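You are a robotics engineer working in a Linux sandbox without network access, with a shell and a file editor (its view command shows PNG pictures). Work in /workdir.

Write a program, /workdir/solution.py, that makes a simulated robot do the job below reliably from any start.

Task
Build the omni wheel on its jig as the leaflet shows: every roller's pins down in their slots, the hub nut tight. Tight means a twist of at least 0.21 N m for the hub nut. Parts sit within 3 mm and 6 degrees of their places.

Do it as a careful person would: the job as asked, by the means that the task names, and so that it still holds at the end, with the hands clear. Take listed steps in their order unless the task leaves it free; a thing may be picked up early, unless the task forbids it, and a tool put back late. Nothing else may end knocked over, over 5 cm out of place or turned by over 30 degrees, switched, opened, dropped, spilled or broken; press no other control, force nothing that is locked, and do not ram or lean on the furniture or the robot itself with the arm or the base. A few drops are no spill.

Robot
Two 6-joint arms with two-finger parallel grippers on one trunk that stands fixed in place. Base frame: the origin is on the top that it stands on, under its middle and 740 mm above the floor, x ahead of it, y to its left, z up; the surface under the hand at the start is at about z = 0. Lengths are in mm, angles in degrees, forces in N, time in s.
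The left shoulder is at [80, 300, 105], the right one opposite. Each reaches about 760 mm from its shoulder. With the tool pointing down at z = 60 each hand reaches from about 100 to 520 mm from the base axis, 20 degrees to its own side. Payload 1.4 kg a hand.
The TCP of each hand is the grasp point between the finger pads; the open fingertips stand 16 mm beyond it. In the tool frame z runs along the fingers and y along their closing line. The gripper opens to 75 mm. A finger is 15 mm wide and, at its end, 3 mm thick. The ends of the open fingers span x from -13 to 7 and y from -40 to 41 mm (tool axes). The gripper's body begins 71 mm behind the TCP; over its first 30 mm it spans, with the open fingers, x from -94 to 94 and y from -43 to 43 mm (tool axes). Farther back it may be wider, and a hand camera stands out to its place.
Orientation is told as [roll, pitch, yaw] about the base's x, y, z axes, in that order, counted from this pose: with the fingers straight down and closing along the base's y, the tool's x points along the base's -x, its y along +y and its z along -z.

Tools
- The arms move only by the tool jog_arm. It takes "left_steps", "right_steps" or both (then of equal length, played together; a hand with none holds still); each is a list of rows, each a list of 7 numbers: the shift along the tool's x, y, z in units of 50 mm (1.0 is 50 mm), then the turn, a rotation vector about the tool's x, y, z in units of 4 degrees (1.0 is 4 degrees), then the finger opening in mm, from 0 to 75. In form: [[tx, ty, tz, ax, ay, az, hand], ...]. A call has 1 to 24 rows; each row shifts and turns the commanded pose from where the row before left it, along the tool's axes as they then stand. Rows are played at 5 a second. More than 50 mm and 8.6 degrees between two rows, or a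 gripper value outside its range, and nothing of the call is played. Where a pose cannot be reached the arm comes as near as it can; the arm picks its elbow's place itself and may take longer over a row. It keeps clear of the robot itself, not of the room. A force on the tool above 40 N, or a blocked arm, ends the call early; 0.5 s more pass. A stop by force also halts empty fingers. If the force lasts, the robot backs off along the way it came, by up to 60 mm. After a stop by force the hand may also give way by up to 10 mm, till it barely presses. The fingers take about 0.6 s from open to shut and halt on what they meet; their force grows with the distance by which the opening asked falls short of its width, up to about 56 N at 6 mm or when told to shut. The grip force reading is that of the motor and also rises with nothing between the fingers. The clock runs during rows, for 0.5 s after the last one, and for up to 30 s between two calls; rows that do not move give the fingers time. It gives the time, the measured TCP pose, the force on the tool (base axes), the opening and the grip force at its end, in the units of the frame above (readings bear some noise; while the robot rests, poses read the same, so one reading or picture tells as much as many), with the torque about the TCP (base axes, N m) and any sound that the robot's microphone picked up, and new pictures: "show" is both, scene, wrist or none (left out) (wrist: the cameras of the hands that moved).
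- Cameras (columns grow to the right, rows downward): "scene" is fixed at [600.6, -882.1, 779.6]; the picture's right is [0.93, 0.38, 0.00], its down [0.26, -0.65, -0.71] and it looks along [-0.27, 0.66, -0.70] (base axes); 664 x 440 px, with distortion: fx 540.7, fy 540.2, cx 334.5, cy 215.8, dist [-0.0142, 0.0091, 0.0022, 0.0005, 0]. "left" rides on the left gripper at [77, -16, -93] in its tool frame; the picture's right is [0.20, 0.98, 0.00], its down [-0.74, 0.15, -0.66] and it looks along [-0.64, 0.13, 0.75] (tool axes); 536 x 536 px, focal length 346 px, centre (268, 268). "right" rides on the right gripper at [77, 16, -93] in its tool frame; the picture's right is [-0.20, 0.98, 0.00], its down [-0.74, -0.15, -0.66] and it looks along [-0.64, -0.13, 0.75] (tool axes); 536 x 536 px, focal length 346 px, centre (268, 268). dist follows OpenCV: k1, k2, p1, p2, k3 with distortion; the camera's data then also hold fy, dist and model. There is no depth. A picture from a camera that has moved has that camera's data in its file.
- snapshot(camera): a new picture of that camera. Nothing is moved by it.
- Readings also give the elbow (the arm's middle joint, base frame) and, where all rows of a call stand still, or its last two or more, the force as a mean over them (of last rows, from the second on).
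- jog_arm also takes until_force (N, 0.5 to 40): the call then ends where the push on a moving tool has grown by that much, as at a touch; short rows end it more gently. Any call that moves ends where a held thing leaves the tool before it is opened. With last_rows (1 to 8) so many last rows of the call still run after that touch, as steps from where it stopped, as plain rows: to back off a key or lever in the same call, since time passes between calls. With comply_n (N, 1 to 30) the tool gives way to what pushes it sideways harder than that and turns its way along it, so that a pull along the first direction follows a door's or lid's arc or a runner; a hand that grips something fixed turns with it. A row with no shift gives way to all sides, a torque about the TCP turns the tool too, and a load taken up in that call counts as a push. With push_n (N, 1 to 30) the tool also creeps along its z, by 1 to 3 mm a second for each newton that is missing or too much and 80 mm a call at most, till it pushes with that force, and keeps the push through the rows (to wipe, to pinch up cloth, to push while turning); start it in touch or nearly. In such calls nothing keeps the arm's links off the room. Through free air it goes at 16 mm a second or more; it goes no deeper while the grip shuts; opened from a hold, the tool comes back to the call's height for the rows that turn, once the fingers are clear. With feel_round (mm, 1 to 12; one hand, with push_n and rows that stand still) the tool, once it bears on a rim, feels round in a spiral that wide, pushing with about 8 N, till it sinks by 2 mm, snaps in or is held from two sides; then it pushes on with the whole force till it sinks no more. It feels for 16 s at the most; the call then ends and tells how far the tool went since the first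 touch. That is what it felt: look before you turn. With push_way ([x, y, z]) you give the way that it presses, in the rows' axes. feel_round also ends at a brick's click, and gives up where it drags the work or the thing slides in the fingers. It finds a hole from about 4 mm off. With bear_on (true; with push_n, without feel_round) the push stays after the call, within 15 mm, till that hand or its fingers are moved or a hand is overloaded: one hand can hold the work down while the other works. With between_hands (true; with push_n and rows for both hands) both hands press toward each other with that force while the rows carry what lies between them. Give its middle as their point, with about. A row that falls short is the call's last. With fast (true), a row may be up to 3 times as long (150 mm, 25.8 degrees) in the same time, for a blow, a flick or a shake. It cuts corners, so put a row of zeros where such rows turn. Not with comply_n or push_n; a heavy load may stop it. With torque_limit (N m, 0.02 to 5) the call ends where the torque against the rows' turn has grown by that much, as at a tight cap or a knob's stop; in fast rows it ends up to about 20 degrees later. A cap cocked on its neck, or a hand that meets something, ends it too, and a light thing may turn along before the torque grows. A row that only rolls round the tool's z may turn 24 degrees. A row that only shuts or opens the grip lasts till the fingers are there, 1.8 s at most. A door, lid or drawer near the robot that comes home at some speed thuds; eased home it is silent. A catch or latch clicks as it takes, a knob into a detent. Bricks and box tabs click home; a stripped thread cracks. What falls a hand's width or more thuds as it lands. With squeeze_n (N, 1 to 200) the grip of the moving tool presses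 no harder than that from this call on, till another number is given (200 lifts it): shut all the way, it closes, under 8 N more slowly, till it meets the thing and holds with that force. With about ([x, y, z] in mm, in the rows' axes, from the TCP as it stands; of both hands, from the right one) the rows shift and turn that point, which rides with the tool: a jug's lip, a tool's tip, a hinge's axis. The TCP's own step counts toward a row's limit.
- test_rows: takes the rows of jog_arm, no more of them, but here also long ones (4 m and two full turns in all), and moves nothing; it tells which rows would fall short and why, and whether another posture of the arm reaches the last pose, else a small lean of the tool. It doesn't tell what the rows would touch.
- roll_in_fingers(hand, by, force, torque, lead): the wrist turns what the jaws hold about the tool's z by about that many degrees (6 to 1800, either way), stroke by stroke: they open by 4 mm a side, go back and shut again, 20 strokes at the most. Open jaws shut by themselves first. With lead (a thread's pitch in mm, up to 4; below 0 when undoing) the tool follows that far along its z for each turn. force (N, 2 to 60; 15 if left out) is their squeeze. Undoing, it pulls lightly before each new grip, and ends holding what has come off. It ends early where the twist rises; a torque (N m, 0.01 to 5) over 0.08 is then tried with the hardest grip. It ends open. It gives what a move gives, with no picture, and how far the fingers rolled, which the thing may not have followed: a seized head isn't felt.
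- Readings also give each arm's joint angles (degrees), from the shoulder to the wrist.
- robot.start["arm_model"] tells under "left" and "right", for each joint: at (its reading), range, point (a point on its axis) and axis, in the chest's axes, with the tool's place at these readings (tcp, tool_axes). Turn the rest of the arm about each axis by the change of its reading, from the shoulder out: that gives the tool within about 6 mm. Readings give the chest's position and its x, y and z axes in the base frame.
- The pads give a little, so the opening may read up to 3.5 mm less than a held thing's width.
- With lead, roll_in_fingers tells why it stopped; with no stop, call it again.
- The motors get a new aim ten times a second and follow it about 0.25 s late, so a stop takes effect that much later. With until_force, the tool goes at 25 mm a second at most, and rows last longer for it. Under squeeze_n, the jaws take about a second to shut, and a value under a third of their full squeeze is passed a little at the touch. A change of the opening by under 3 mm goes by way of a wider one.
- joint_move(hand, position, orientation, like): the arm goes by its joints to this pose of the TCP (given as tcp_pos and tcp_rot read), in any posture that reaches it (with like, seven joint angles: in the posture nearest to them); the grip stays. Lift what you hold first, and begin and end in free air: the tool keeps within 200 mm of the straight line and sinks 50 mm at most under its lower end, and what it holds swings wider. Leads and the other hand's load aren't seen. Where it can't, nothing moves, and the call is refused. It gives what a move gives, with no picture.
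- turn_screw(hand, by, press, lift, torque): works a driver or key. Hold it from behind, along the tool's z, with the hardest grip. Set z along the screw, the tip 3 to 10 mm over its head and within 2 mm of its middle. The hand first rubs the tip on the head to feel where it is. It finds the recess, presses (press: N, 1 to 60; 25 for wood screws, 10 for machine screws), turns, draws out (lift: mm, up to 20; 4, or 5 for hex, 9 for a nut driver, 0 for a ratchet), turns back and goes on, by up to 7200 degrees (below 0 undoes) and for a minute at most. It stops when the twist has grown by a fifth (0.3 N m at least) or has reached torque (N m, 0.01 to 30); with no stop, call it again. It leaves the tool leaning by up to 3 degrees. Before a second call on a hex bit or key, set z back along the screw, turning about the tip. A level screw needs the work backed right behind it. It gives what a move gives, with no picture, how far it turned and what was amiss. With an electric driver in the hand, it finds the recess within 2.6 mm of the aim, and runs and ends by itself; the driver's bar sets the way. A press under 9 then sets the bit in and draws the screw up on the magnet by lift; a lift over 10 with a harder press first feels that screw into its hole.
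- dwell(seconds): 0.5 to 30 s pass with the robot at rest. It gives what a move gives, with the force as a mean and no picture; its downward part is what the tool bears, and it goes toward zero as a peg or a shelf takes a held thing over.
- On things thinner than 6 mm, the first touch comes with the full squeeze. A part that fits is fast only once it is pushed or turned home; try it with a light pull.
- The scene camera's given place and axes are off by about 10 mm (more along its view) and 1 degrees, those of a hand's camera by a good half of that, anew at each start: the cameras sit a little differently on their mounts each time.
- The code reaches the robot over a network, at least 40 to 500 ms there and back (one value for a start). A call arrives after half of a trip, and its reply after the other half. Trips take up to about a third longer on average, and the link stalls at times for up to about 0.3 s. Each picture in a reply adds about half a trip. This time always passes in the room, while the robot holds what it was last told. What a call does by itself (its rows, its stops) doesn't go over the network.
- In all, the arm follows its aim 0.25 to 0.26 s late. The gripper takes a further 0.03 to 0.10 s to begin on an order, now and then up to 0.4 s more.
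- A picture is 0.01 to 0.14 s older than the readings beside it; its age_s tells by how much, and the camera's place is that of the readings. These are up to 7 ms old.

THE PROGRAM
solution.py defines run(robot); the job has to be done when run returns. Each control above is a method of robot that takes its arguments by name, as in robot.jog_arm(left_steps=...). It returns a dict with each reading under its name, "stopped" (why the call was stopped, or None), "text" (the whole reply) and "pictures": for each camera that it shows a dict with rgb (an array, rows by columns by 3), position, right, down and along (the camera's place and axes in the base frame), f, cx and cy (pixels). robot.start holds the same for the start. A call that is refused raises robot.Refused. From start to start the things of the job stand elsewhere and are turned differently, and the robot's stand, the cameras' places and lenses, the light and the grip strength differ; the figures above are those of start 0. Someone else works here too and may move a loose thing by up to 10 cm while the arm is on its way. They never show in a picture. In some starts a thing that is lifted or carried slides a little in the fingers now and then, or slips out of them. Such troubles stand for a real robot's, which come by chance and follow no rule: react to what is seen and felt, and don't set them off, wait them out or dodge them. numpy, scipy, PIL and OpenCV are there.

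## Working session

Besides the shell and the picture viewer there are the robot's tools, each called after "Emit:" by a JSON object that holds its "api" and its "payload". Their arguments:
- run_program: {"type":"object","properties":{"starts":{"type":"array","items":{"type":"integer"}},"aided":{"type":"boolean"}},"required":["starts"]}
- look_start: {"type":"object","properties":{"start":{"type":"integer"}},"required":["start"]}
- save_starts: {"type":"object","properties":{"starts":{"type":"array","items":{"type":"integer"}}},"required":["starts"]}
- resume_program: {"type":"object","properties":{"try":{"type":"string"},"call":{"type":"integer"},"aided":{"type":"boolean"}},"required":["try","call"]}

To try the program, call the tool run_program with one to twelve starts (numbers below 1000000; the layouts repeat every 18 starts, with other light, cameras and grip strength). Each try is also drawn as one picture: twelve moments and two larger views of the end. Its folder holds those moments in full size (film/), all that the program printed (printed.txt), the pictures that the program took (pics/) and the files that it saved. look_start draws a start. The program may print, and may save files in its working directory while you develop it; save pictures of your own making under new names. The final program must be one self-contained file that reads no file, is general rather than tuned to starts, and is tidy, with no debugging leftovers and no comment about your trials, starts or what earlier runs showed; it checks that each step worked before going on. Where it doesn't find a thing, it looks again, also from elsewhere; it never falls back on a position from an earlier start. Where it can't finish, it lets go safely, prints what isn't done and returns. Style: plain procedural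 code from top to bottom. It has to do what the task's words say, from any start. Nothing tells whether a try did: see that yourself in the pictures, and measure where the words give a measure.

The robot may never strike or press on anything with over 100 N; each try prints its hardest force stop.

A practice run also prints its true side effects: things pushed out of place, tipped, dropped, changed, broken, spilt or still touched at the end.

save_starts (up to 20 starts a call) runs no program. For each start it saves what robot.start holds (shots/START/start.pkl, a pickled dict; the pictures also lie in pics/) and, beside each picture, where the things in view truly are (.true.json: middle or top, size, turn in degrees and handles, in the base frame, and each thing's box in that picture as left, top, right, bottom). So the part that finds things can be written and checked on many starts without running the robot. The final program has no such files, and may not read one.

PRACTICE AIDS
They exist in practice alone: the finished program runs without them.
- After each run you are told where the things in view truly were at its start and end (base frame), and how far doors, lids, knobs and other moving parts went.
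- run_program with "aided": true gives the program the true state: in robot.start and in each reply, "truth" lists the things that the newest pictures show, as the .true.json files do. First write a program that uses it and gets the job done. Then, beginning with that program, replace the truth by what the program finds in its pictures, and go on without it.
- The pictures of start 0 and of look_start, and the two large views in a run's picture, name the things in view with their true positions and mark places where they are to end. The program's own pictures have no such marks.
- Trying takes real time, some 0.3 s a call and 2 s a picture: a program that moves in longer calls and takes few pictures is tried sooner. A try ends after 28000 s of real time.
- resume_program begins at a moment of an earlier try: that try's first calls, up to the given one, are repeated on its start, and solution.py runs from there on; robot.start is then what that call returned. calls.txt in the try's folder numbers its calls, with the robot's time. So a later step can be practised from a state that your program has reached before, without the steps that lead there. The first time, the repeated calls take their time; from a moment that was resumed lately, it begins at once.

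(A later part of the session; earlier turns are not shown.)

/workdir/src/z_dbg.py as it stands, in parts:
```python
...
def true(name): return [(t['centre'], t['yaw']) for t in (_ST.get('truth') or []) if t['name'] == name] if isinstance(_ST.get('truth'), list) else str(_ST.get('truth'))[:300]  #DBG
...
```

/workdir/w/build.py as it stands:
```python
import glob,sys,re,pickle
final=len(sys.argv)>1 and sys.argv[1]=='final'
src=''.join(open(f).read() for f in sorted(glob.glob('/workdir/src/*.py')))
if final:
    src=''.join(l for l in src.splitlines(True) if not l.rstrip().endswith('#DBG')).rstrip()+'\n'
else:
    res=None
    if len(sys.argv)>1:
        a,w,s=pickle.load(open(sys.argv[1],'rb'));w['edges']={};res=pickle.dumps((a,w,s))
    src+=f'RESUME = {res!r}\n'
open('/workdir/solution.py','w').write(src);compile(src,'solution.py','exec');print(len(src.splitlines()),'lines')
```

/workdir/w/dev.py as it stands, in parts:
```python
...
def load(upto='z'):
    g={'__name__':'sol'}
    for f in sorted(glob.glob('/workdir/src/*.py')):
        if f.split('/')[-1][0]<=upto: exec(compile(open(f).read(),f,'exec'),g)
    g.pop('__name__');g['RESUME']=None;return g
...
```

```bash
cd /workdir; cp solution.py w/final_045.py; cp -r src w/src_bak_2150; python3 w/build.py; cat src/z_dbg.py; cat src/e_look.py
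```

```text
2233 lines
import pickle as _pk, time as _tm, os as _os, copy as _cp  #DBG
MOVES = []; _LOG = []; _SK = {}; _ST = {'calls': 0, 'n': 0}  #DBG
np.set_printoptions(suppress=True, linewidth=200, precision=int(_os.environ.get("PR",1)), floatmode='fixed')  #DBG
def log(*a):  #DBG
    line = f"{WORLD.get('time', 0):6.1f} c{_ST['calls']} p{_ST['n']} " + ' '.join(f'{x:.2f}' if isinstance(x, (float, np.floating)) else str(x) for x in a)  #DBG
    with open('log.txt', 'a') as f: f.write(line + '\n')  #DBG
def sketch(view, pose, outline, tag):  #DBG
    if 'n' not in view: view['n'] = _ST['n']  #DBG
    _SK.setdefault(view['n'], []).append((tag, drawn(view, pose, outline)[1].astype('f2'), pose))  #DBG
class _Watch:  #DBG
    def __init__(s, r): s.r = r; s.start = r.start; s.Refused = r.Refused  #DBG
    def __getattr__(s, name):  #DBG
        def call(**kw):  #DBG
            _ST['calls'] += 1; out = getattr(s.r, name)(**kw)  #DBG
            if name == 'snapshot':  #DBG
                _ST['truth'] = out.get('truth')  #DBG
                _ST['n'] += 1; pic = out['pictures'][kw['camera']]  #DBG
                cv2.imwrite(f"v{_ST['n']:03d}.png", pic['rgb'][..., ::-1])  #DBG
                _LOG.append((_ST['n'], kw['camera'], {k: v for k, v in pic.items() if k != 'rgb'}, _cp.deepcopy(ARM), _cp.deepcopy({k: v for k, v in WORLD.items() if k not in ('edges', 'scene')})))  #DBG
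            return out  #DBG
        return call  #DBG
def true(name): return [(t['centre'], t['yaw']) for t in (_ST.get('truth') or []) if t['name'] == name] if isinstance(_ST.get('truth'), list) else str(_ST.get('truth'))[:300]  #DBG
def watch(robot): return _Watch(robot)  #DBG
def checkpoint(robot, tag):  #DBG
    _ST['tag'] = tag; log('CHECKPOINT', tag, f'cpu {_tm.process_time():.0f}'); _pk.dump((ARM, dict(WORLD, edges={}), _ST), open(f"cp{_ST['calls']}.pkl", 'wb')); dump()  #DBG
def resumed(robot):  #DBG
    if not RESUME: return False  #DBG
    a, w, s = _pk.loads(RESUME); ARM.update(a); WORLD.update(w); _ST.update(s); WORLD['edges'] = {}; [x.setdefault('lead', LEAD) for x in a.values()]; return True  #DBG
def dump(): _pk.dump((MOVES, _LOG, _SK), open('dbg.pkl', 'wb'))  #DBG
def _skip(f, done):  #DBG
    return lambda *a: None if done(*a) else f(*a)  #DBG
_run = run  #DBG
def run(robot):  #DBG
    global set_up, find_wheel, add_layer, add_part  #DBG
    robot = watch(robot)  #DBG
    if resumed(robot):  #DBG
        set_up = find_wheel = lambda r: None  #DBG
        add_layer = _skip(add_layer, lambda r, l, k: WORLD['stage'] in (k, 'cover'))  #DBG
        if _ST.get('tag') == 'tighten': add_part = lambda r, k: True  #DBG
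    try:  #DBG
        _run(robot); checkpoint(robot, 'end')  #DBG
    finally: dump()  #DBG
# ---------------------------------------------------------------- looking

def look(robot, hand):
    return hand_view(robot.snapshot(camera=hand)['pictures'][hand], hand)


def look_at(robot, hand, point, distance=210, roll=None):
    """Brings a hand's camera over a point and gives its view, or None."""
    park(robot, OTHER[hand])
    eye = ARM[hand]['eye']
    ray = eye[:3, :3] @ unit(np.array([0, -0.42, 1]))
    spin, tilt, far = grid(np.arange(-108, 109, 18), np.arange(-24, 65, 8), distance * np.array([1, 1.25, 1.6]))
    turns = turn(2, azimuth(hand, point)) @ turn(1, -tilt) @ DOWN @ turn(2, spin)
    postures = posture_for(hand, shift(*point) @ turns @ shift(*-(eye[:3, 3] + ray * far[:, None]).T))
    cost = np.degrees(np.arccos(-(turns[:, :3, :3] @ ray)[:, 2])) + 40 * (far / distance - 1)
    cost += 0.1 * np.abs(postures - posture_now(hand)).max(1) if roll is None else 0.6 * np.abs(spin - roll)
    order = np.argsort(cost)
    order = order[slack(hand, postures[order]) > 4][:150]
    if len(order):
        body, fingers = gaps(hand, postures[order], 75, obstacles(hand))
        free = (np.minimum(body, fingers).min(1) > 22) & (fingers[:, 0] > (45 if WORLD['wheel'] is not None else 59))
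        for k in order[free][:6]:
            if not behind((tool_at(hand, postures[k]) @ eye)[:3, 3], np.array([point], float), room_solids())[0]:
                if travel(robot, hand, postures[k]):
                    return look(robot, hand)
    return None


def nearer_hands(point):
    return sorted(HANDS, key=lambda hand: abs(np.linalg.norm(np.subtract(point[:2], BASE[hand])) - 300))


def rate_shape(view, kind, guess, screens=(), tilt=3):
    """How well the hub, a plate or the nut fits near a guess, and its pose; None for that if it does not."""
    outline, best = shape_outline(view, kind, screens), (0.6, None)
    sigma = [10, 10, 10, tilt, tilt, 0.1 if kind == 'nut' else 6]
    for reach, yaws, spans in ((12, (0,), (4, 2, 2)), (36, (-4, 0, 4), (6, 4, 2, 2)), (60, (-8, -3, 3, 8), (8, 6, 4, 2, 2))):
        start = slide(view, outline, guess, reach, (0,) if kind == 'nut' else yaws)
        pose, share = fit(view, view['tones'], outline, guess, sigma, spans, start)
        count = len(drawn(view, pose, outline)[0])
        brass = sample(view['brass'], project(view, carry(pose, np.vstack([at_height(ring(9, 8), z) for z in (6, 14)])))).mean()
        if share > best[0] and (count > 40 and brass > 0.2 if kind == 'nut' else count > 120):
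            best = share, pose
        if best[0] > 0.8:
            break
    sketch(view, pose if best[1] is None else best[1], outline, f'{kind} {share:.2f} {count} r{reach} ' + ('NONE' if best[1] is None else f'{best[0]:.2f}'))  #DBG
    return best


def fit_shape(view, kind, guess, screens=()):
    return rate_shape(view, kind, guess, screens)[1]


def collar_evidence(view, pose):
    """By how many points the edges of the nut's collar that show in this pose outnumber those that fail to."""
    _, pixels, normals = drawn(view, pose, shape_outline(view, 'collar', [('nut', pose)]))
    if not len(pixels):
        return 0
    offsets, found = edge_offsets(view['tones'], pixels, normals, 2)
    return np.sum((found & (np.abs(offsets) < 1.2)) - 0.4)


def either_way_up(view, pose):
    """Of a nut's fit and that of the nut turned over, the one that has the collar on the right side."""
    over = pose @ shift(0, 0, 2 * NUT_MIDDLE) @ turn(0, 180)
    log('collar', lean(pose), collar_evidence(view, pose), collar_evidence(view, over))  #DBG
    return max((pose, over), key=lambda way: collar_evidence(view, way) + 5.5 * way[2, 2])


def brass_overlap(view, pose):
    """How well the nut's silhouette in this pose and the brass about it cover each other."""
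    pixels = project(view, carry(pose, NUT_RIMS))
    inside, about = (cv2.fillConvexPoly(np.zeros_like(view['brass']), cv2.convexHull(np.int32(corners + 0.5)), 1) > 0
                     for corners in (pixels, 2 * pixels - pixels.mean(0)))
    return view['brass'][inside].sum() / (inside.sum() + view['brass'][about & ~inside].sum() + 1)


def fit_loose_nut(view, place):
    """Pose of the nut that lies, any way up, with its middle about at this place; or None."""
    pose = fit_shape(view, 'nut', place @ shift(0, 0, -NUT_MIDDLE))
    if pose is None:
        yaw, tilt = grid(np.arange(0, 360, 10), (30, 60, 90, 120))
        middle = ray_to(view, project(view, place[None, :3, 3])[0], place[2, 3] + 5)
        guesses = shift(*middle) @ turn(2, yaw) @ turn(1, tilt) @ shift(0, 0, -NUT_MIDDLE)
        fits = [rate_shape(view, 'nut', guess, tilt=8) for guess in sorted(guesses, key=lambda guess: -brass_overlap(view, guess))[:8]]
        fits = [(share, pose) for share, pose in fits if share > 0.69 and abs(pose[2] @ [0, 0, NUT_MIDDLE, 1] - middle[2]) < 7]
        pose = max(fits, key=lambda found: found[0] + brass_overlap(view, found[1]))[1] if fits else None
    return None if pose is None else either_way_up(view, pose)


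def fit_roller(view, guess, sigma, spans, bare=False):
    """Pose of a roller near a guess, and how well it fits. It is first drawn in by its colour, over these spans."""
    outline = roller_outline(view, bare)
    rough, _ = fit(view, view['warmth'], outline, guess, sigma, spans)
    pose, share = fit(view, view['tones'], outline, guess, sigma, (3, 2, 2), rough)
    orange = sample(view['orange'], project(view, carry(pose, np.outer(np.arange(-8, 9, 2), [1, 0, 0])))).mean()
    return pose, share * min(len(drawn(view, pose, outline)[0]) / 40, 1) * min(2 * orange, 1)


def or_propped(view, pose, share):
    """A lying roller's fit or, if that is poor, a better one with one of its ends propped up."""
    pitches = (-36, -18, 18, 36) if 0.2 < share < 0.8 else ()
    fits = [fit_roller(view, pose @ turn(1, pitch), [8, 8, 6, 0.1, 10, 10], (12, 8, 5, 3)) for pitch in pitches]
    return max([(pose, share)] + [found for found in fits if found[1] > share + 0.12], key=lambda found: found[1])


def see_wheel(view, screens=()):
    """Measures the wheel in a view. Gives its pose, or None."""
    place = PLACES[WORLD['stage']]
    pose = fit_shape(view, WORLD['stage'], WORLD['wheel'] @ place, screens)
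    if pose is None:
        return None
    WORLD['last seen'], WORLD['seen by'] = pose @ inverse(place), view['hand']
    WORLD['wheel'] = level(WORLD['last seen'] @ shift(0, 0, JIG_TOP), 0)
    return WORLD['last seen']


def on_wheel(pose):
    return WORLD['wheel'] is not None and apart(pose, WORLD['wheel']) < RIM + 8


def fit_lying_roller(view, places):
    """Pose of a roller that lies, turned any way, at one of these places; or None."""
    fits = [fit_roller(view, place @ turn(2, yaw), [8, 8, 6, 0.1, 15 if on_wheel(place) else 0.3, 30], (12, 8, 5, 3))
            for place in places for yaw in range(0, 180, 36)]
    pose, share = or_propped(view, *max(fits, key=lambda f: f[1]))
    sketch(view, pose, roller_outline(view), f'r{share:.2f}')  #DBG
    return pose if share > 0.7 else None


def scan(view, kinds):
    """Renews the list of loose things of these kinds from a view; the fixed camera's are only hints."""
    eye, sure = view['pose'][:3, 3], view['hand'] is not None
    centre, reach = (ray_to(view, (268, 130), 0), 220) if sure else ((380, 0), 620)
    for kind in kinds:
        found = []
        if kind in ('middle', 'cover'):
            places = [pose for _, pose in find_plates(view, kind, centre, reach) if not on_wheel(pose)][:2]
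            places = [fit_shape(view, kind, pose) if sure else pose for pose in places]
            found = [pose for pose in places if pose is not None][:1]
        for place in find_blobs(view, kind) if kind in ('roller', 'nut') else []:
            part_of_wheel = WORLD['seated'] and behind(eye, place[None, :3, 3], [post(WORLD['wheel'], RIM + 4, 38, 90)])[0]
            if part_of_wheel or (sure and np.linalg.norm(place[:3, 3] - eye) > 420):
                continue
            if sure and kind == 'nut':
                place = fit_loose_nut(view, place)
            elif sure:
                place = fit_lying_roller(view, [place])
            if place is not None and -14 < place[2, 3] < 32:
                found.append(place if sure else level(place, IN_HOLDER * (kind == 'roller')))
        merge(view, kind, found)


def in_row(roller, pose):
    """Whether a place is in the same holder as a roller."""
    return (np.abs((inverse(roller) @ pose)[:2, 3]) < [8, 200]).all()


def merge(view, kind, found):
    """Puts what a view showed of one kind in place of what was known of it there."""
    sure, kept = view['hand'] is not None, []
    for thing in WORLD['loose']:
        if thing['kind'] == kind and not (thing['sure'] and on_wheel(thing['pose'])):
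            near = [pose for pose in found if apart(pose, thing['pose']) < (22 if kind == 'roller' else 35)]
            if near and thing['sure'] and not sure:
                found = [pose for pose in found if pose is not near[0]]
            else:
                points = at_height(ring(20, 6) + thing['pose'][:2, 3], 14)
                close = not sure or np.linalg.norm(points[0] - view['pose'][:3, 3]) < 330
                if near or (found and sure and kind != 'roller') or (close and in_sight(view, points).all()):
                    continue
        kept.append(thing)
    WORLD['loose'] = kept + [{'kind': kind, 'pose': pose, 'sure': sure, 'failed': 0} for pose in found]
    if sure and kind == 'roller':
        for pose in found:
            others = [cradle for cradle in WORLD['cradles'] if apart(cradle, pose) > 38]
            if len(others) < len(WORLD['cradles']) or any(40 < apart(pose, other) < 52 and in_row(pose, other) for other in found):
                WORLD['cradles'] = others + [level(pose, 0)]


def survey(robot, kinds, elsewhere=False):
    """Parks the arms and looks over the bench with the fixed camera."""
    for hand in HANDS:
        park(robot, hand, elsewhere=elsewhere)
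    view = WORLD['scene'] = scene_view(robot.snapshot(camera='scene')['pictures']['scene'])
    scan(view, kinds)
    return view


def sweep_spots(view):
    """Points that cover the bench, first those that the fixed camera cannot see and those near the middle."""
    x, y = grid(np.arange(-540, 541, 180), np.arange(-520, 0, 160))
    spots = carry(WORLD['leaflet'], np.c_[x, y, np.full(len(x), 15)])
    spots = np.vstack([spots, carry(WORLD['leaflet'], np.array([[x, 50, 15] for x in (-500, -320, 320, 500)], float))])
    hidden = np.array([1 - in_sight(view, at_height(ring(55, 12) + spot[:2], 30)).mean() for spot in spots])
    cost = np.linalg.norm(spots - carry(WORLD['leaflet'], np.array([[0, -200, 15.0]])), axis=1) - 250 * hidden
    reach = np.min([np.linalg.norm(spots[:, :2] - BASE[hand], axis=1) for hand in HANDS], 0)
    return [spots[k] for k in np.argsort(cost) if 120 < reach[k] < 780]


def find_wheel(robot):
    """Finds the hub on its jig, first with the fixed camera, else with the hands' cameras."""
    scene = survey(robot, ())
    WORLD['leaflet'] = find_leaflet(scene)
    hints = [pose for _, pose in find_plates(scene, 'hub', (380, 0), 620)]
    for spot in [pose[:3, 3] + [0, 0, 40] for pose in hints] + sweep_spots(scene):
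        for hand in nearer_hands(spot):
            view = look_at(robot, hand, spot, 300)
            if view is not None:
                for _, place in find_plates(view, 'hub', spot, 220)[:2]:
                    pose = fit_shape(view, 'hub', place)
                    if pose is not None and abs(pose[2, 3]) < 25:
                        WORLD['wheel'] = level(pose, 0)
                        calibrate(robot, hand, 30)
                        if hints and apart(hints[0], WORLD['wheel']) < 70:
                            rays = [[pose[:3, 3] + [0, 0, 45] - WORLD['camera']] for pose in (WORLD['wheel'], hints[0])]
                            fix = Rotation.align_vectors(*rays)[0].as_rotvec(degrees=True)
                            WORLD['scene_fix'] = shift(*WORLD['camera']) @ from_step(np.r_[0, 0, 0, fix]) @ shift(*-WORLD['camera'])
                            scene['pose'] = WORLD['scene_fix'] @ scene['pose']
                            WORLD['leaflet'] = find_leaflet(scene)
                        scan(scene, ('roller', 'middle', 'cover', 'nut'))
                        return calibrate(robot, OTHER[hand], 4)
                break
    raise RuntimeError('the hub was not found')


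def calibrate(robot, hand, doubt):
    """Learns how far the arm is from its readings, by looking at the wheel, whose place is known within so many mm."""
    arm, wheel, sights = ARM[hand], WORLD['wheel'], []
    first = np.copysign(90, posture_now(hand)[5])
    for roll, distance in ((first, 260), (first, 170), (first / 3, 210), (-first / 3, 160), (-first, 190)):
        view = look_at(robot, hand, WORLD['wheel'][:3, 3] + [0, 0, HUB_FACE], distance, roll)
        if view is not None and follow_wheel(view):
            sights.append((arm['motors'], inverse(view['tool']) @ WORLD['last seen'] @ shift(0, 0, HUB_FACE)))

    def misses(x):
        arm['offset'] = x[:6].copy()
        arm['shift'] = (tool_at(hand, READY) - tool_at(hand, READY + x[:6]))[:3, 3] + x[6:9]
        WORLD['wheel'] = wheel @ shift(x[9], x[10], 0) @ turn(2, x[11])
        face = inverse(WORLD['wheel'] @ shift(0, 0, HUB_FACE))
        errors = [to_step(face @ tool_at(hand, true_posture(hand, motors)) @ seen) / [1, 1, 1, 0.4, 0.4, 0.4] for motors, seen in sights]
        return np.concatenate(errors + [x / [0.4, 0.4, 0.6, 4, 3, 4, 1.5, 1.5, 1.5, doubt, doubt, doubt / 4]])

    misses(least_squares(misses, np.zeros(12), loss='soft_l1', f_scale=2).x)
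    log('calib', hand, len(sights), arm['offset'], arm['shift'], to_step(WORLD['wheel']))  #DBG


def prepare(robot, hand):
    """Makes sure that the wheel's place is as this hand's own camera sees it."""
    if WORLD['seen by'] != hand:
        view = look_at(robot, hand, WORLD['wheel'][:3, 3] + [0, 0, HUB_FACE], 190)
        if view is not None:
            follow_wheel(view)
    park(robot, OTHER[hand])


def views_of_wheel(robot):
    """Views of the wheel from above, one after the other, from several sides."""
    point = WORLD['wheel'][:3, 3] + [0, 0, HUB_FACE + 10]
    hand = WORLD['seen by'] or nearer_hands(point)[0]
    for distance, roll in ((190, None), (230, 0), (290, 60), (290, -60)):
        view = look_at(robot, hand, point, distance, roll)
        if view is not None:
            yield view


def follow_wheel(view):
    """Measures the wheel in a view, also if it has been shifted. Tells whether it could."""
    stage, before = WORLD['stage'], WORLD['wheel']
    if see_wheel(view) is not None:
        return True
    for pose in find_on_top(view, stage, before[:3, 3], PLACES[stage][2, 3], 130):
        turns = pose @ inverse(PLACES[stage]) @ turn(2, np.arange(0, 360, 72))
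        WORLD['wheel'] = min(turns, key=lambda wheel: abs(heading(inverse(before) @ wheel)))
        if see_wheel(view) is not None:
            return True
    WORLD['wheel'] = before
    return False


def roller_is_seated(view, slot):
    """Whether the view shows a roller with both its pins down in these slots."""
    place = WORLD['last seen'] @ slot
    pose, share = fit_roller(view, place, [0.6, 0.6, 5, 0.1, 6, 1.5], (8, 5, 3))
    miss = to_step(inverse(place) @ pose)
    sketch(view, pose, roller_outline(view), f's{share:.2f}')  #DBG
    log('SEATED', miss, share)  #DBG
    return share > 0.6 and miss[2] + 0.35 * abs(miss[4]) < 3 and abs(miss[1]) < 2


def find_strays(view, kind):
    """Poses of the rollers or the nut that lie on the wheel or under it without being in a place."""
    view['unexplained'] = np.ones_like(view['orange'])
    barrel = np.vstack([at_height(ring(BARREL + 1.5, 12), x) for x in (-BARREL_HALF - 1.5, BARREL_HALF + 1.5)])[:, ::-1]
    for layer, k in WORLD['seated'] if kind == 'roller' else []:
        pixels = project(view, carry(WORLD['last seen'] @ seat(layer, k), barrel))
        cv2.fillConvexPoly(view['unexplained'], cv2.convexHull(np.int32(pixels)), 0)
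    face, found = {'hub': HUB_FACE, 'middle': HUB_FACE + MIDDLE_FACE, 'cover': HUB_FACE + MIDDLE_FACE + 8}[WORLD['stage']], []
    for patch in patches(view, kind, face):
        pixel = project(view, patch[None, :3, 3])[0]
        places = [place for place in (shift(*ray_to(view, pixel, z)) for z in (face + 11, face - 3, 19, face + 27)) if on_wheel(place)]
        if places and kind == 'roller':
            found.append(fit_lying_roller(view, places))
        elif places:
            found.append(next((pose for pose in (fit_loose_nut(view, place) for place in places) if pose is not None), None))
    return [pose for pose in found if pose is not None and on_wheel(pose)]


def list_strays(kind, poses):
    """Puts these in place of the loose things of a kind that were known to be on the wheel."""
    WORLD['loose'] = [t for t in WORLD['loose'] if t['kind'] != kind or not (t['sure'] and on_wheel(t['pose']))]
    WORLD['loose'] += [{'kind': kind, 'pose': pose, 'sure': True, 'failed': 0} for pose in poses]
    log('STRAYS', kind, [to_step(inverse(WORLD['wheel']) @ pose) for pose in poses])  #DBG


def check_rollers(robot):
    """Looks which slots of the open layer hold a roller, and whether one lies about on the wheel."""
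    layer, seated, seen = int(WORLD['stage'] == 'middle'), set(), 0
    expected = {place for place in WORLD['seated'] if place[0] == layer}
    for view in views_of_wheel(robot):
        if follow_wheel(view):
            seated |= {(layer, k) for k in range(5) if roller_is_seated(view, seat(layer, k))}
            WORLD['seated'] = [place for place in WORLD['seated'] if place[0] != layer] + sorted(seated)
            list_strays('roller', find_strays(view, 'roller'))
            seen += 1
            if expected <= seated or seen == 2:
                return
    if not seen:
        raise RuntimeError('the wheel cannot be seen')


def part_on_wheel(view, kind):
    """Pose of a plate or the nut that lies on the wheel, or None."""
    place = WORLD['last seen'] @ PLACES[kind]
    if kind == 'nut':
        see_wheel(view)
        pose = fit_shape(view, kind, WORLD['last seen'] @ PLACES[kind] @ shift(0, 0, THREAD_START))
        return pose if pose is not None else next(iter(find_strays(view, kind)), None)
    for guess in [place] + find_on_top(view, kind, place[:3, 3], place[2, 3] + 7, 50):
        pose = fit_shape(view, kind, guess)
        if pose is not None and pose[2, 3] > place[2, 3] - 6:
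            return pose
    return None


def is_in_place(kind, pose):
    """Whether a plate is down on its place, or the nut on the shaft."""
    if pose is None:
        return False
    miss = inverse(WORLD['last seen'] @ PLACES[kind]) @ pose
    log('IN PLACE', kind, to_step(miss))  #DBG
    if kind == 'nut':
        return apart(miss, np.eye(4)) < 4 and miss[2, 3] < THREAD_START + 5 and lean(miss) < 8
    return apart(miss, np.eye(4)) < 8 and miss[2, 3] < 2.2 and lean(miss) < 2 and abs((heading(miss) + 36) % 72 - 36) < 6


def check_part(robot, hand, kind):
    """Whether a plate or the nut is in its place. If it lies on the wheel otherwise, it is listed as loose."""
    pose = part_on_wheel(look(robot, hand), kind)
    for _, view in zip(range(0 if is_in_place(kind, pose) else 2), views_of_wheel(robot)):
        again = part_on_wheel(view, kind)
        pose = pose if again is None else again
        if again is not None:
            break
    list_strays(kind, [] if pose is None or is_in_place(kind, pose) else [pose])
    return is_in_place(kind, pose)


def find_loose(robot, kind):
    """The loose things of a kind, each seen from close by. Searches if none is known."""
    def known():
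        return [thing for thing in WORLD['loose'] if thing['kind'] == kind]

    def inspect(spot):
        for hand in nearer_hands(spot):
            view = look_at(robot, hand, spot, 230)
            if view is not None:
                return scan(view, (kind,))

    spots = None
    for attempt in range(40):
        while any(not thing['sure'] for thing in known()):
            hints = [thing for thing in known() if not thing['sure']]
            group = [thing['pose'][:3, 3] for thing in hints if apart(thing['pose'], hints[0]['pose']) < 200]
            inspect(np.mean(group, 0) if len(group) > 2 and not hints[0]['failed'] else group[0])
            hints[0]['failed'] += 1
            WORLD['loose'] = [thing for thing in WORLD['loose'] if thing['sure'] or thing['failed'] < 2]
        if known():
            return known()
        if attempt in (0, 2):
            spots = sweep_spots(survey(robot, (kind,), elsewhere=attempt == 2))
        elif attempt == 1 and kind in ('roller', 'nut'):
            for view in views_of_wheel(robot):
                if follow_wheel(view):
                    list_strays(kind, find_strays(view, kind))
                if known():
                    break
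        elif spots:
            inspect(spots.pop(0))
    raise RuntimeError(f'no loose {kind} was found')
```

```bash
cd /workdir; grep -n "def find_leaflet" -A45 src/c_see.py; python3 - <<'E'
import json
t=json.load(open('shots/15/pics/000_scene.true.json')) if __import__('os').path.exists('shots/15/pics/000_scene.true.json') else None
print(t if t is None else [x for x in (t if isinstance(t,list) else t.get('things',t)) if 'leaf' in str(x)])
E
ls shots/15 shots/15/pics
```

```text
369:def find_leaflet(view):
370-    """Pose of the leaflet, from its print and the blue bench top about it: the middle of its front edge, y pointing to the wall."""
371-    blur = (2 * int(view['focal'][0] / 110) + 1,) * 2
372-    view['print'] = np.clip(cv2.blur(view['orange'], blur) * 5, 0, 1)
373-    view['ink'] = np.clip(cv2.blur(1 - np.maximum(view['light'], view['bench']), blur) * 2, 0, 1)
374-    view['paper'] = cv2.dilate(view['light'], np.ones((3, 3), np.uint8))
375-    row, gutters = np.linspace(-195, 195, 27), [-198, -100, 0, 198]
376-    marks = [('bench', -25, row, 2), ('bench', -8, row, 2), ('bench', 8, row, -2), ('bench', 15, [-228, 228], 1),
377-             ('paper', 8, row, 1), ('paper', 115, row, 1), ('paper', 250, row[13:], 0.5),
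378-             ('paper', 60, gutters, 0.7), ('paper', 175, gutters, 0.7), ('ink', 165, [-148, -50], 0.7),
379-             ('ink', 58, [-148, 48, 146], 1), ('print', 58, [48, 125, 170], 1.5), ('print', 170, [-50, 146], 1),
380-             ('print', 170, [-148, 48], -0.5), ('paper', 150, [-232, 232], -0.7), ('paper', 295, row, -0.5)]
381-    marks = [(name, max(z, 0), np.c_[x, np.full(len(x), 0.51 * z if z > 0 else z)], weight) for name, z, x, weight in marks]
382-    x, y = grid(np.arange(-900, 901, 18), np.arange(-790, 430, 18))
383-    top = (np.abs(x) < 600) & (y > -540) & (y < np.where(np.abs(x) > 260, 150, -30))
384-    beyond = (np.abs(x) > 800) | (y < -680) | (y > np.where(np.abs(x) > 180, 300, 20))
385-    bench = [('bench', 0, np.c_[x, y][top], 30), ('bench', 0, np.c_[x, y][beyond], -30)]
386-    _, rough = match(view, (350, 0), 650, 9.0, marks + bench, np.arange(0, 360, 4))[0]
387-    return match(view, rough[:2, 3], 40, 3.0, marks, heading(rough) + np.arange(-8, 9))[0][1]
[{'name': 'leaflet', 'centre': [400.0, 355.0, 133.0], 'size': [420.0, 193.0, 265.0], 'yaw': -3.0, 'tilt': 0, 'foot_top_z': [0.0, 265.0], 'box': [334, -8, 549, 186]}]
shots/15:
pics
start.pkl

shots/15/pics:
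000_left.json
000_left.png
000_left.true.json
000_right.json
000_right.png
000_right.true.json
000_scene.json
000_scene.png
000_scene.true.json
```

Emit:
{"api": "run_program", "payload": {"starts": [141,159,177]}}

```text
start 141: the program ran to its end; ended at 1324 s after 634 calls; force stops 0; side effects: none; picture: runs/046_start141/film.png
truly, at the start (base frame, mm): middle spoke plate middle [232.0, 141.0, 16.0], turned 35.0 degrees; cover plate middle [481.0, 142.0, 10.0], turned 95.0 degrees; roller middle [199.0, -67.0, 16.0], turned -22.0 degrees; roller middle [241.0, -84.0, 16.0], turned -22.0 degrees; roller middle [284.0, -101.0, 16.0], turned -22.0 degrees; roller middle [327.0, -119.0, 16.0], turned -22.0 degrees; roller middle [369.0, -136.0, 16.0], turned -22.0 degrees; roller middle [467.0, -136.0, 16.0], turned 11.0 degrees; roller middle [512.0, -127.0, 16.0], turned 11.0 degrees; roller middle [557.0, -119.0, 16.0], turned 11.0 degrees; roller middle [603.0, -110.0, 16.0], turned 11.0 degrees; roller middle [648.0, -101.0, 16.0], turned 11.0 degrees; hub nut middle [742.0, 240.0, 8.0], turned -52.0 degrees; leaflet middle [400.0, 355.0, 133.0], turned -3.0 degrees; wheel hub middle [399.0, 40.0, 72.0], turned 0.0 degrees; roller holder middle [284.0, -101.0, 9.0], turned -22.0 degrees
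truly, at the end (base frame, mm): middle spoke plate middle [400.0, 40.0, 70.0], turned 70.0 degrees; cover plate middle [401.0, 42.0, 88.0], turned 70.0 degrees; roller middle [417.0, 86.0, 51.0], turned 70.0 degrees; roller middle [387.0, 87.0, 75.0], turned 106.0 degrees; roller middle [449.0, 38.0, 51.0], turned -2.0 degrees; roller middle [413.0, -7.0, 51.0], turned -75.0 degrees; roller middle [383.0, -6.0, 75.0], turned -110.0 degrees; roller middle [362.0, 70.0, 51.0], turned -38.0 degrees; roller middle [438.0, 10.0, 75.0], turned -38.0 degrees; roller middle [359.0, 13.0, 51.0], turned 34.0 degrees; roller middle [351.0, 42.0, 75.0], turned 178.0 degrees; roller middle [441.0, 67.0, 75.0], turned 34.0 degrees; hub nut middle [400.0, 40.0, 105.0], turned -121.0 degrees; leaflet middle [337.0, 348.0, 133.0], turned -11.0 degrees; wheel hub middle [399.0, 40.0, 72.0], turned -2.0 degrees; roller holder middle [285.0, -101.0, 9.0], turned -22.0 degrees
The wheel is built; the nut took a twist of 0.59 N m.

start 159: the program ran to its end; ended at 1092 s after 540 calls; force stops 0; side effects: none; picture: runs/046_start159/film.png
truly, at the start (base frame, mm): middle spoke plate middle [232.0, 141.0, 16.0], turned 35.0 degrees; cover plate middle [481.0, 142.0, 10.0], turned 95.0 degrees; roller middle [199.0, -67.0, 16.0], turned -22.0 degrees; roller middle [241.0, -84.0, 16.0], turned -22.0 degrees; roller middle [284.0, -101.0, 16.0], turned -22.0 degrees; roller middle [327.0, -119.0, 16.0], turned -22.0 degrees; roller middle [369.0, -136.0, 16.0], turned -22.0 degrees; roller middle [467.0, -136.0, 16.0], turned 11.0 degrees; roller middle [512.0, -127.0, 16.0], turned 11.0 degrees; roller middle [557.0, -119.0, 16.0], turned 11.0 degrees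; roller middle [603.0, -110.0, 16.0], turned 11.0 degrees; roller middle [648.0, -101.0, 16.0], turned 11.0 degrees; hub nut middle [742.0, 240.0, 8.0], turned -52.0 degrees; leaflet middle [400.0, 355.0, 133.0], turned -3.0 degrees; wheel hub middle [399.0, 40.0, 72.0], turned 0.0 degrees; roller holder middle [284.0, -101.0, 9.0], turned -22.0 degrees
truly, at the end (base frame, mm): middle spoke plate middle [400.0, 40.0, 70.0], turned 70.0 degrees; cover plate middle [401.0, 41.0, 88.0], turned 70.0 degrees; roller middle [438.0, 10.0, 75.0], turned -38.0 degrees; roller middle [449.0, 38.0, 51.0], turned -2.0 degrees; roller middle [387.0, 87.0, 75.0], turned 106.0 degrees; roller middle [417.0, 86.0, 51.0], turned 70.0 degrees; roller middle [413.0, -7.0, 51.0], turned -74.0 degrees; roller middle [362.0, 70.0, 51.0], turned -38.0 degrees; roller middle [383.0, -6.0, 75.0], turned -110.0 degrees; roller middle [351.0, 42.0, 75.0], turned -3.0 degrees; roller middle [441.0, 67.0, 75.0], turned 34.0 degrees; hub nut middle [400.0, 40.0, 105.0], turned -119.0 degrees; leaflet middle [336.0, 347.0, 133.0], turned -12.0 degrees; wheel hub middle [399.0, 40.0, 72.0], turned -2.0 degrees; roller holder middle [286.0, -103.0, 9.0], turned -22.0 degrees; roller holder middle [559.0, -118.0, 9.0], turned 11.0 degrees
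The wheel is built; the nut took a twist of 0.55 N m.

start 177: the program ran to its end; ended at 901 s after 506 calls; force stops 0; side effects: none; picture: runs/046_start177/film.png
truly, at the start (base frame, mm): middle spoke plate middle [232.0, 141.0, 16.0], turned 35.0 degrees; cover plate middle [481.0, 142.0, 10.0], turned 95.0 degrees; roller middle [199.0, -67.0, 16.0], turned -22.0 degrees; roller middle [241.0, -84.0, 16.0], turned -22.0 degrees; roller middle [284.0, -101.0, 16.0], turned -22.0 degrees; roller middle [327.0, -119.0, 16.0], turned -22.0 degrees; roller middle [369.0, -136.0, 16.0], turned -22.0 degrees; roller middle [467.0, -136.0, 16.0], turned 11.0 degrees; roller middle [512.0, -127.0, 16.0], turned 11.0 degrees; roller middle [557.0, -119.0, 16.0], turned 11.0 degrees; roller middle [603.0, -110.0, 16.0], turned 11.0 degrees; roller middle [648.0, -101.0, 16.0], turned 11.0 degrees; hub nut middle [742.0, 240.0, 8.0], turned -52.0 degrees; leaflet middle [400.0, 355.0, 133.0], turned -3.0 degrees; wheel hub middle [399.0, 40.0, 72.0], turned 0.0 degrees; roller holder middle [284.0, -101.0, 9.0], turned -22.0 degrees
truly, at the end (base frame, mm): middle spoke plate middle [400.0, 40.0, 70.0], turned 70.0 degrees; cover plate middle [400.0, 41.0, 88.0], turned 70.0 degrees; roller middle [387.0, 87.0, 75.0], turned 106.0 degrees; roller middle [449.0, 38.0, 51.0], turned -2.0 degrees; roller middle [362.0, 70.0, 51.0], turned -38.0 degrees; roller middle [413.0, -7.0, 51.0], turned -74.0 degrees; roller middle [359.0, 13.0, 51.0], turned 34.0 degrees; roller middle [438.0, 10.0, 75.0], turned -38.0 degrees; roller middle [351.0, 42.0, 75.0], turned 177.0 degrees; roller middle [382.0, -5.0, 75.0], turned -110.0 degrees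; roller middle [441.0, 67.0, 75.0], turned 34.0 degrees; hub nut middle [400.0, 40.0, 105.0], turned -120.0 degrees; leaflet middle [337.0, 347.0, 133.0], turned -11.0 degrees; wheel hub middle [399.0, 40.0, 72.0], turned -2.0 degrees; roller holder middle [284.0, -101.0, 9.0], turned -22.0 degrees; roller holder middle [559.0, -119.0, 9.0], turned 11.0 degrees
The wheel is built; the nut took a twist of 0.49 N m.
```

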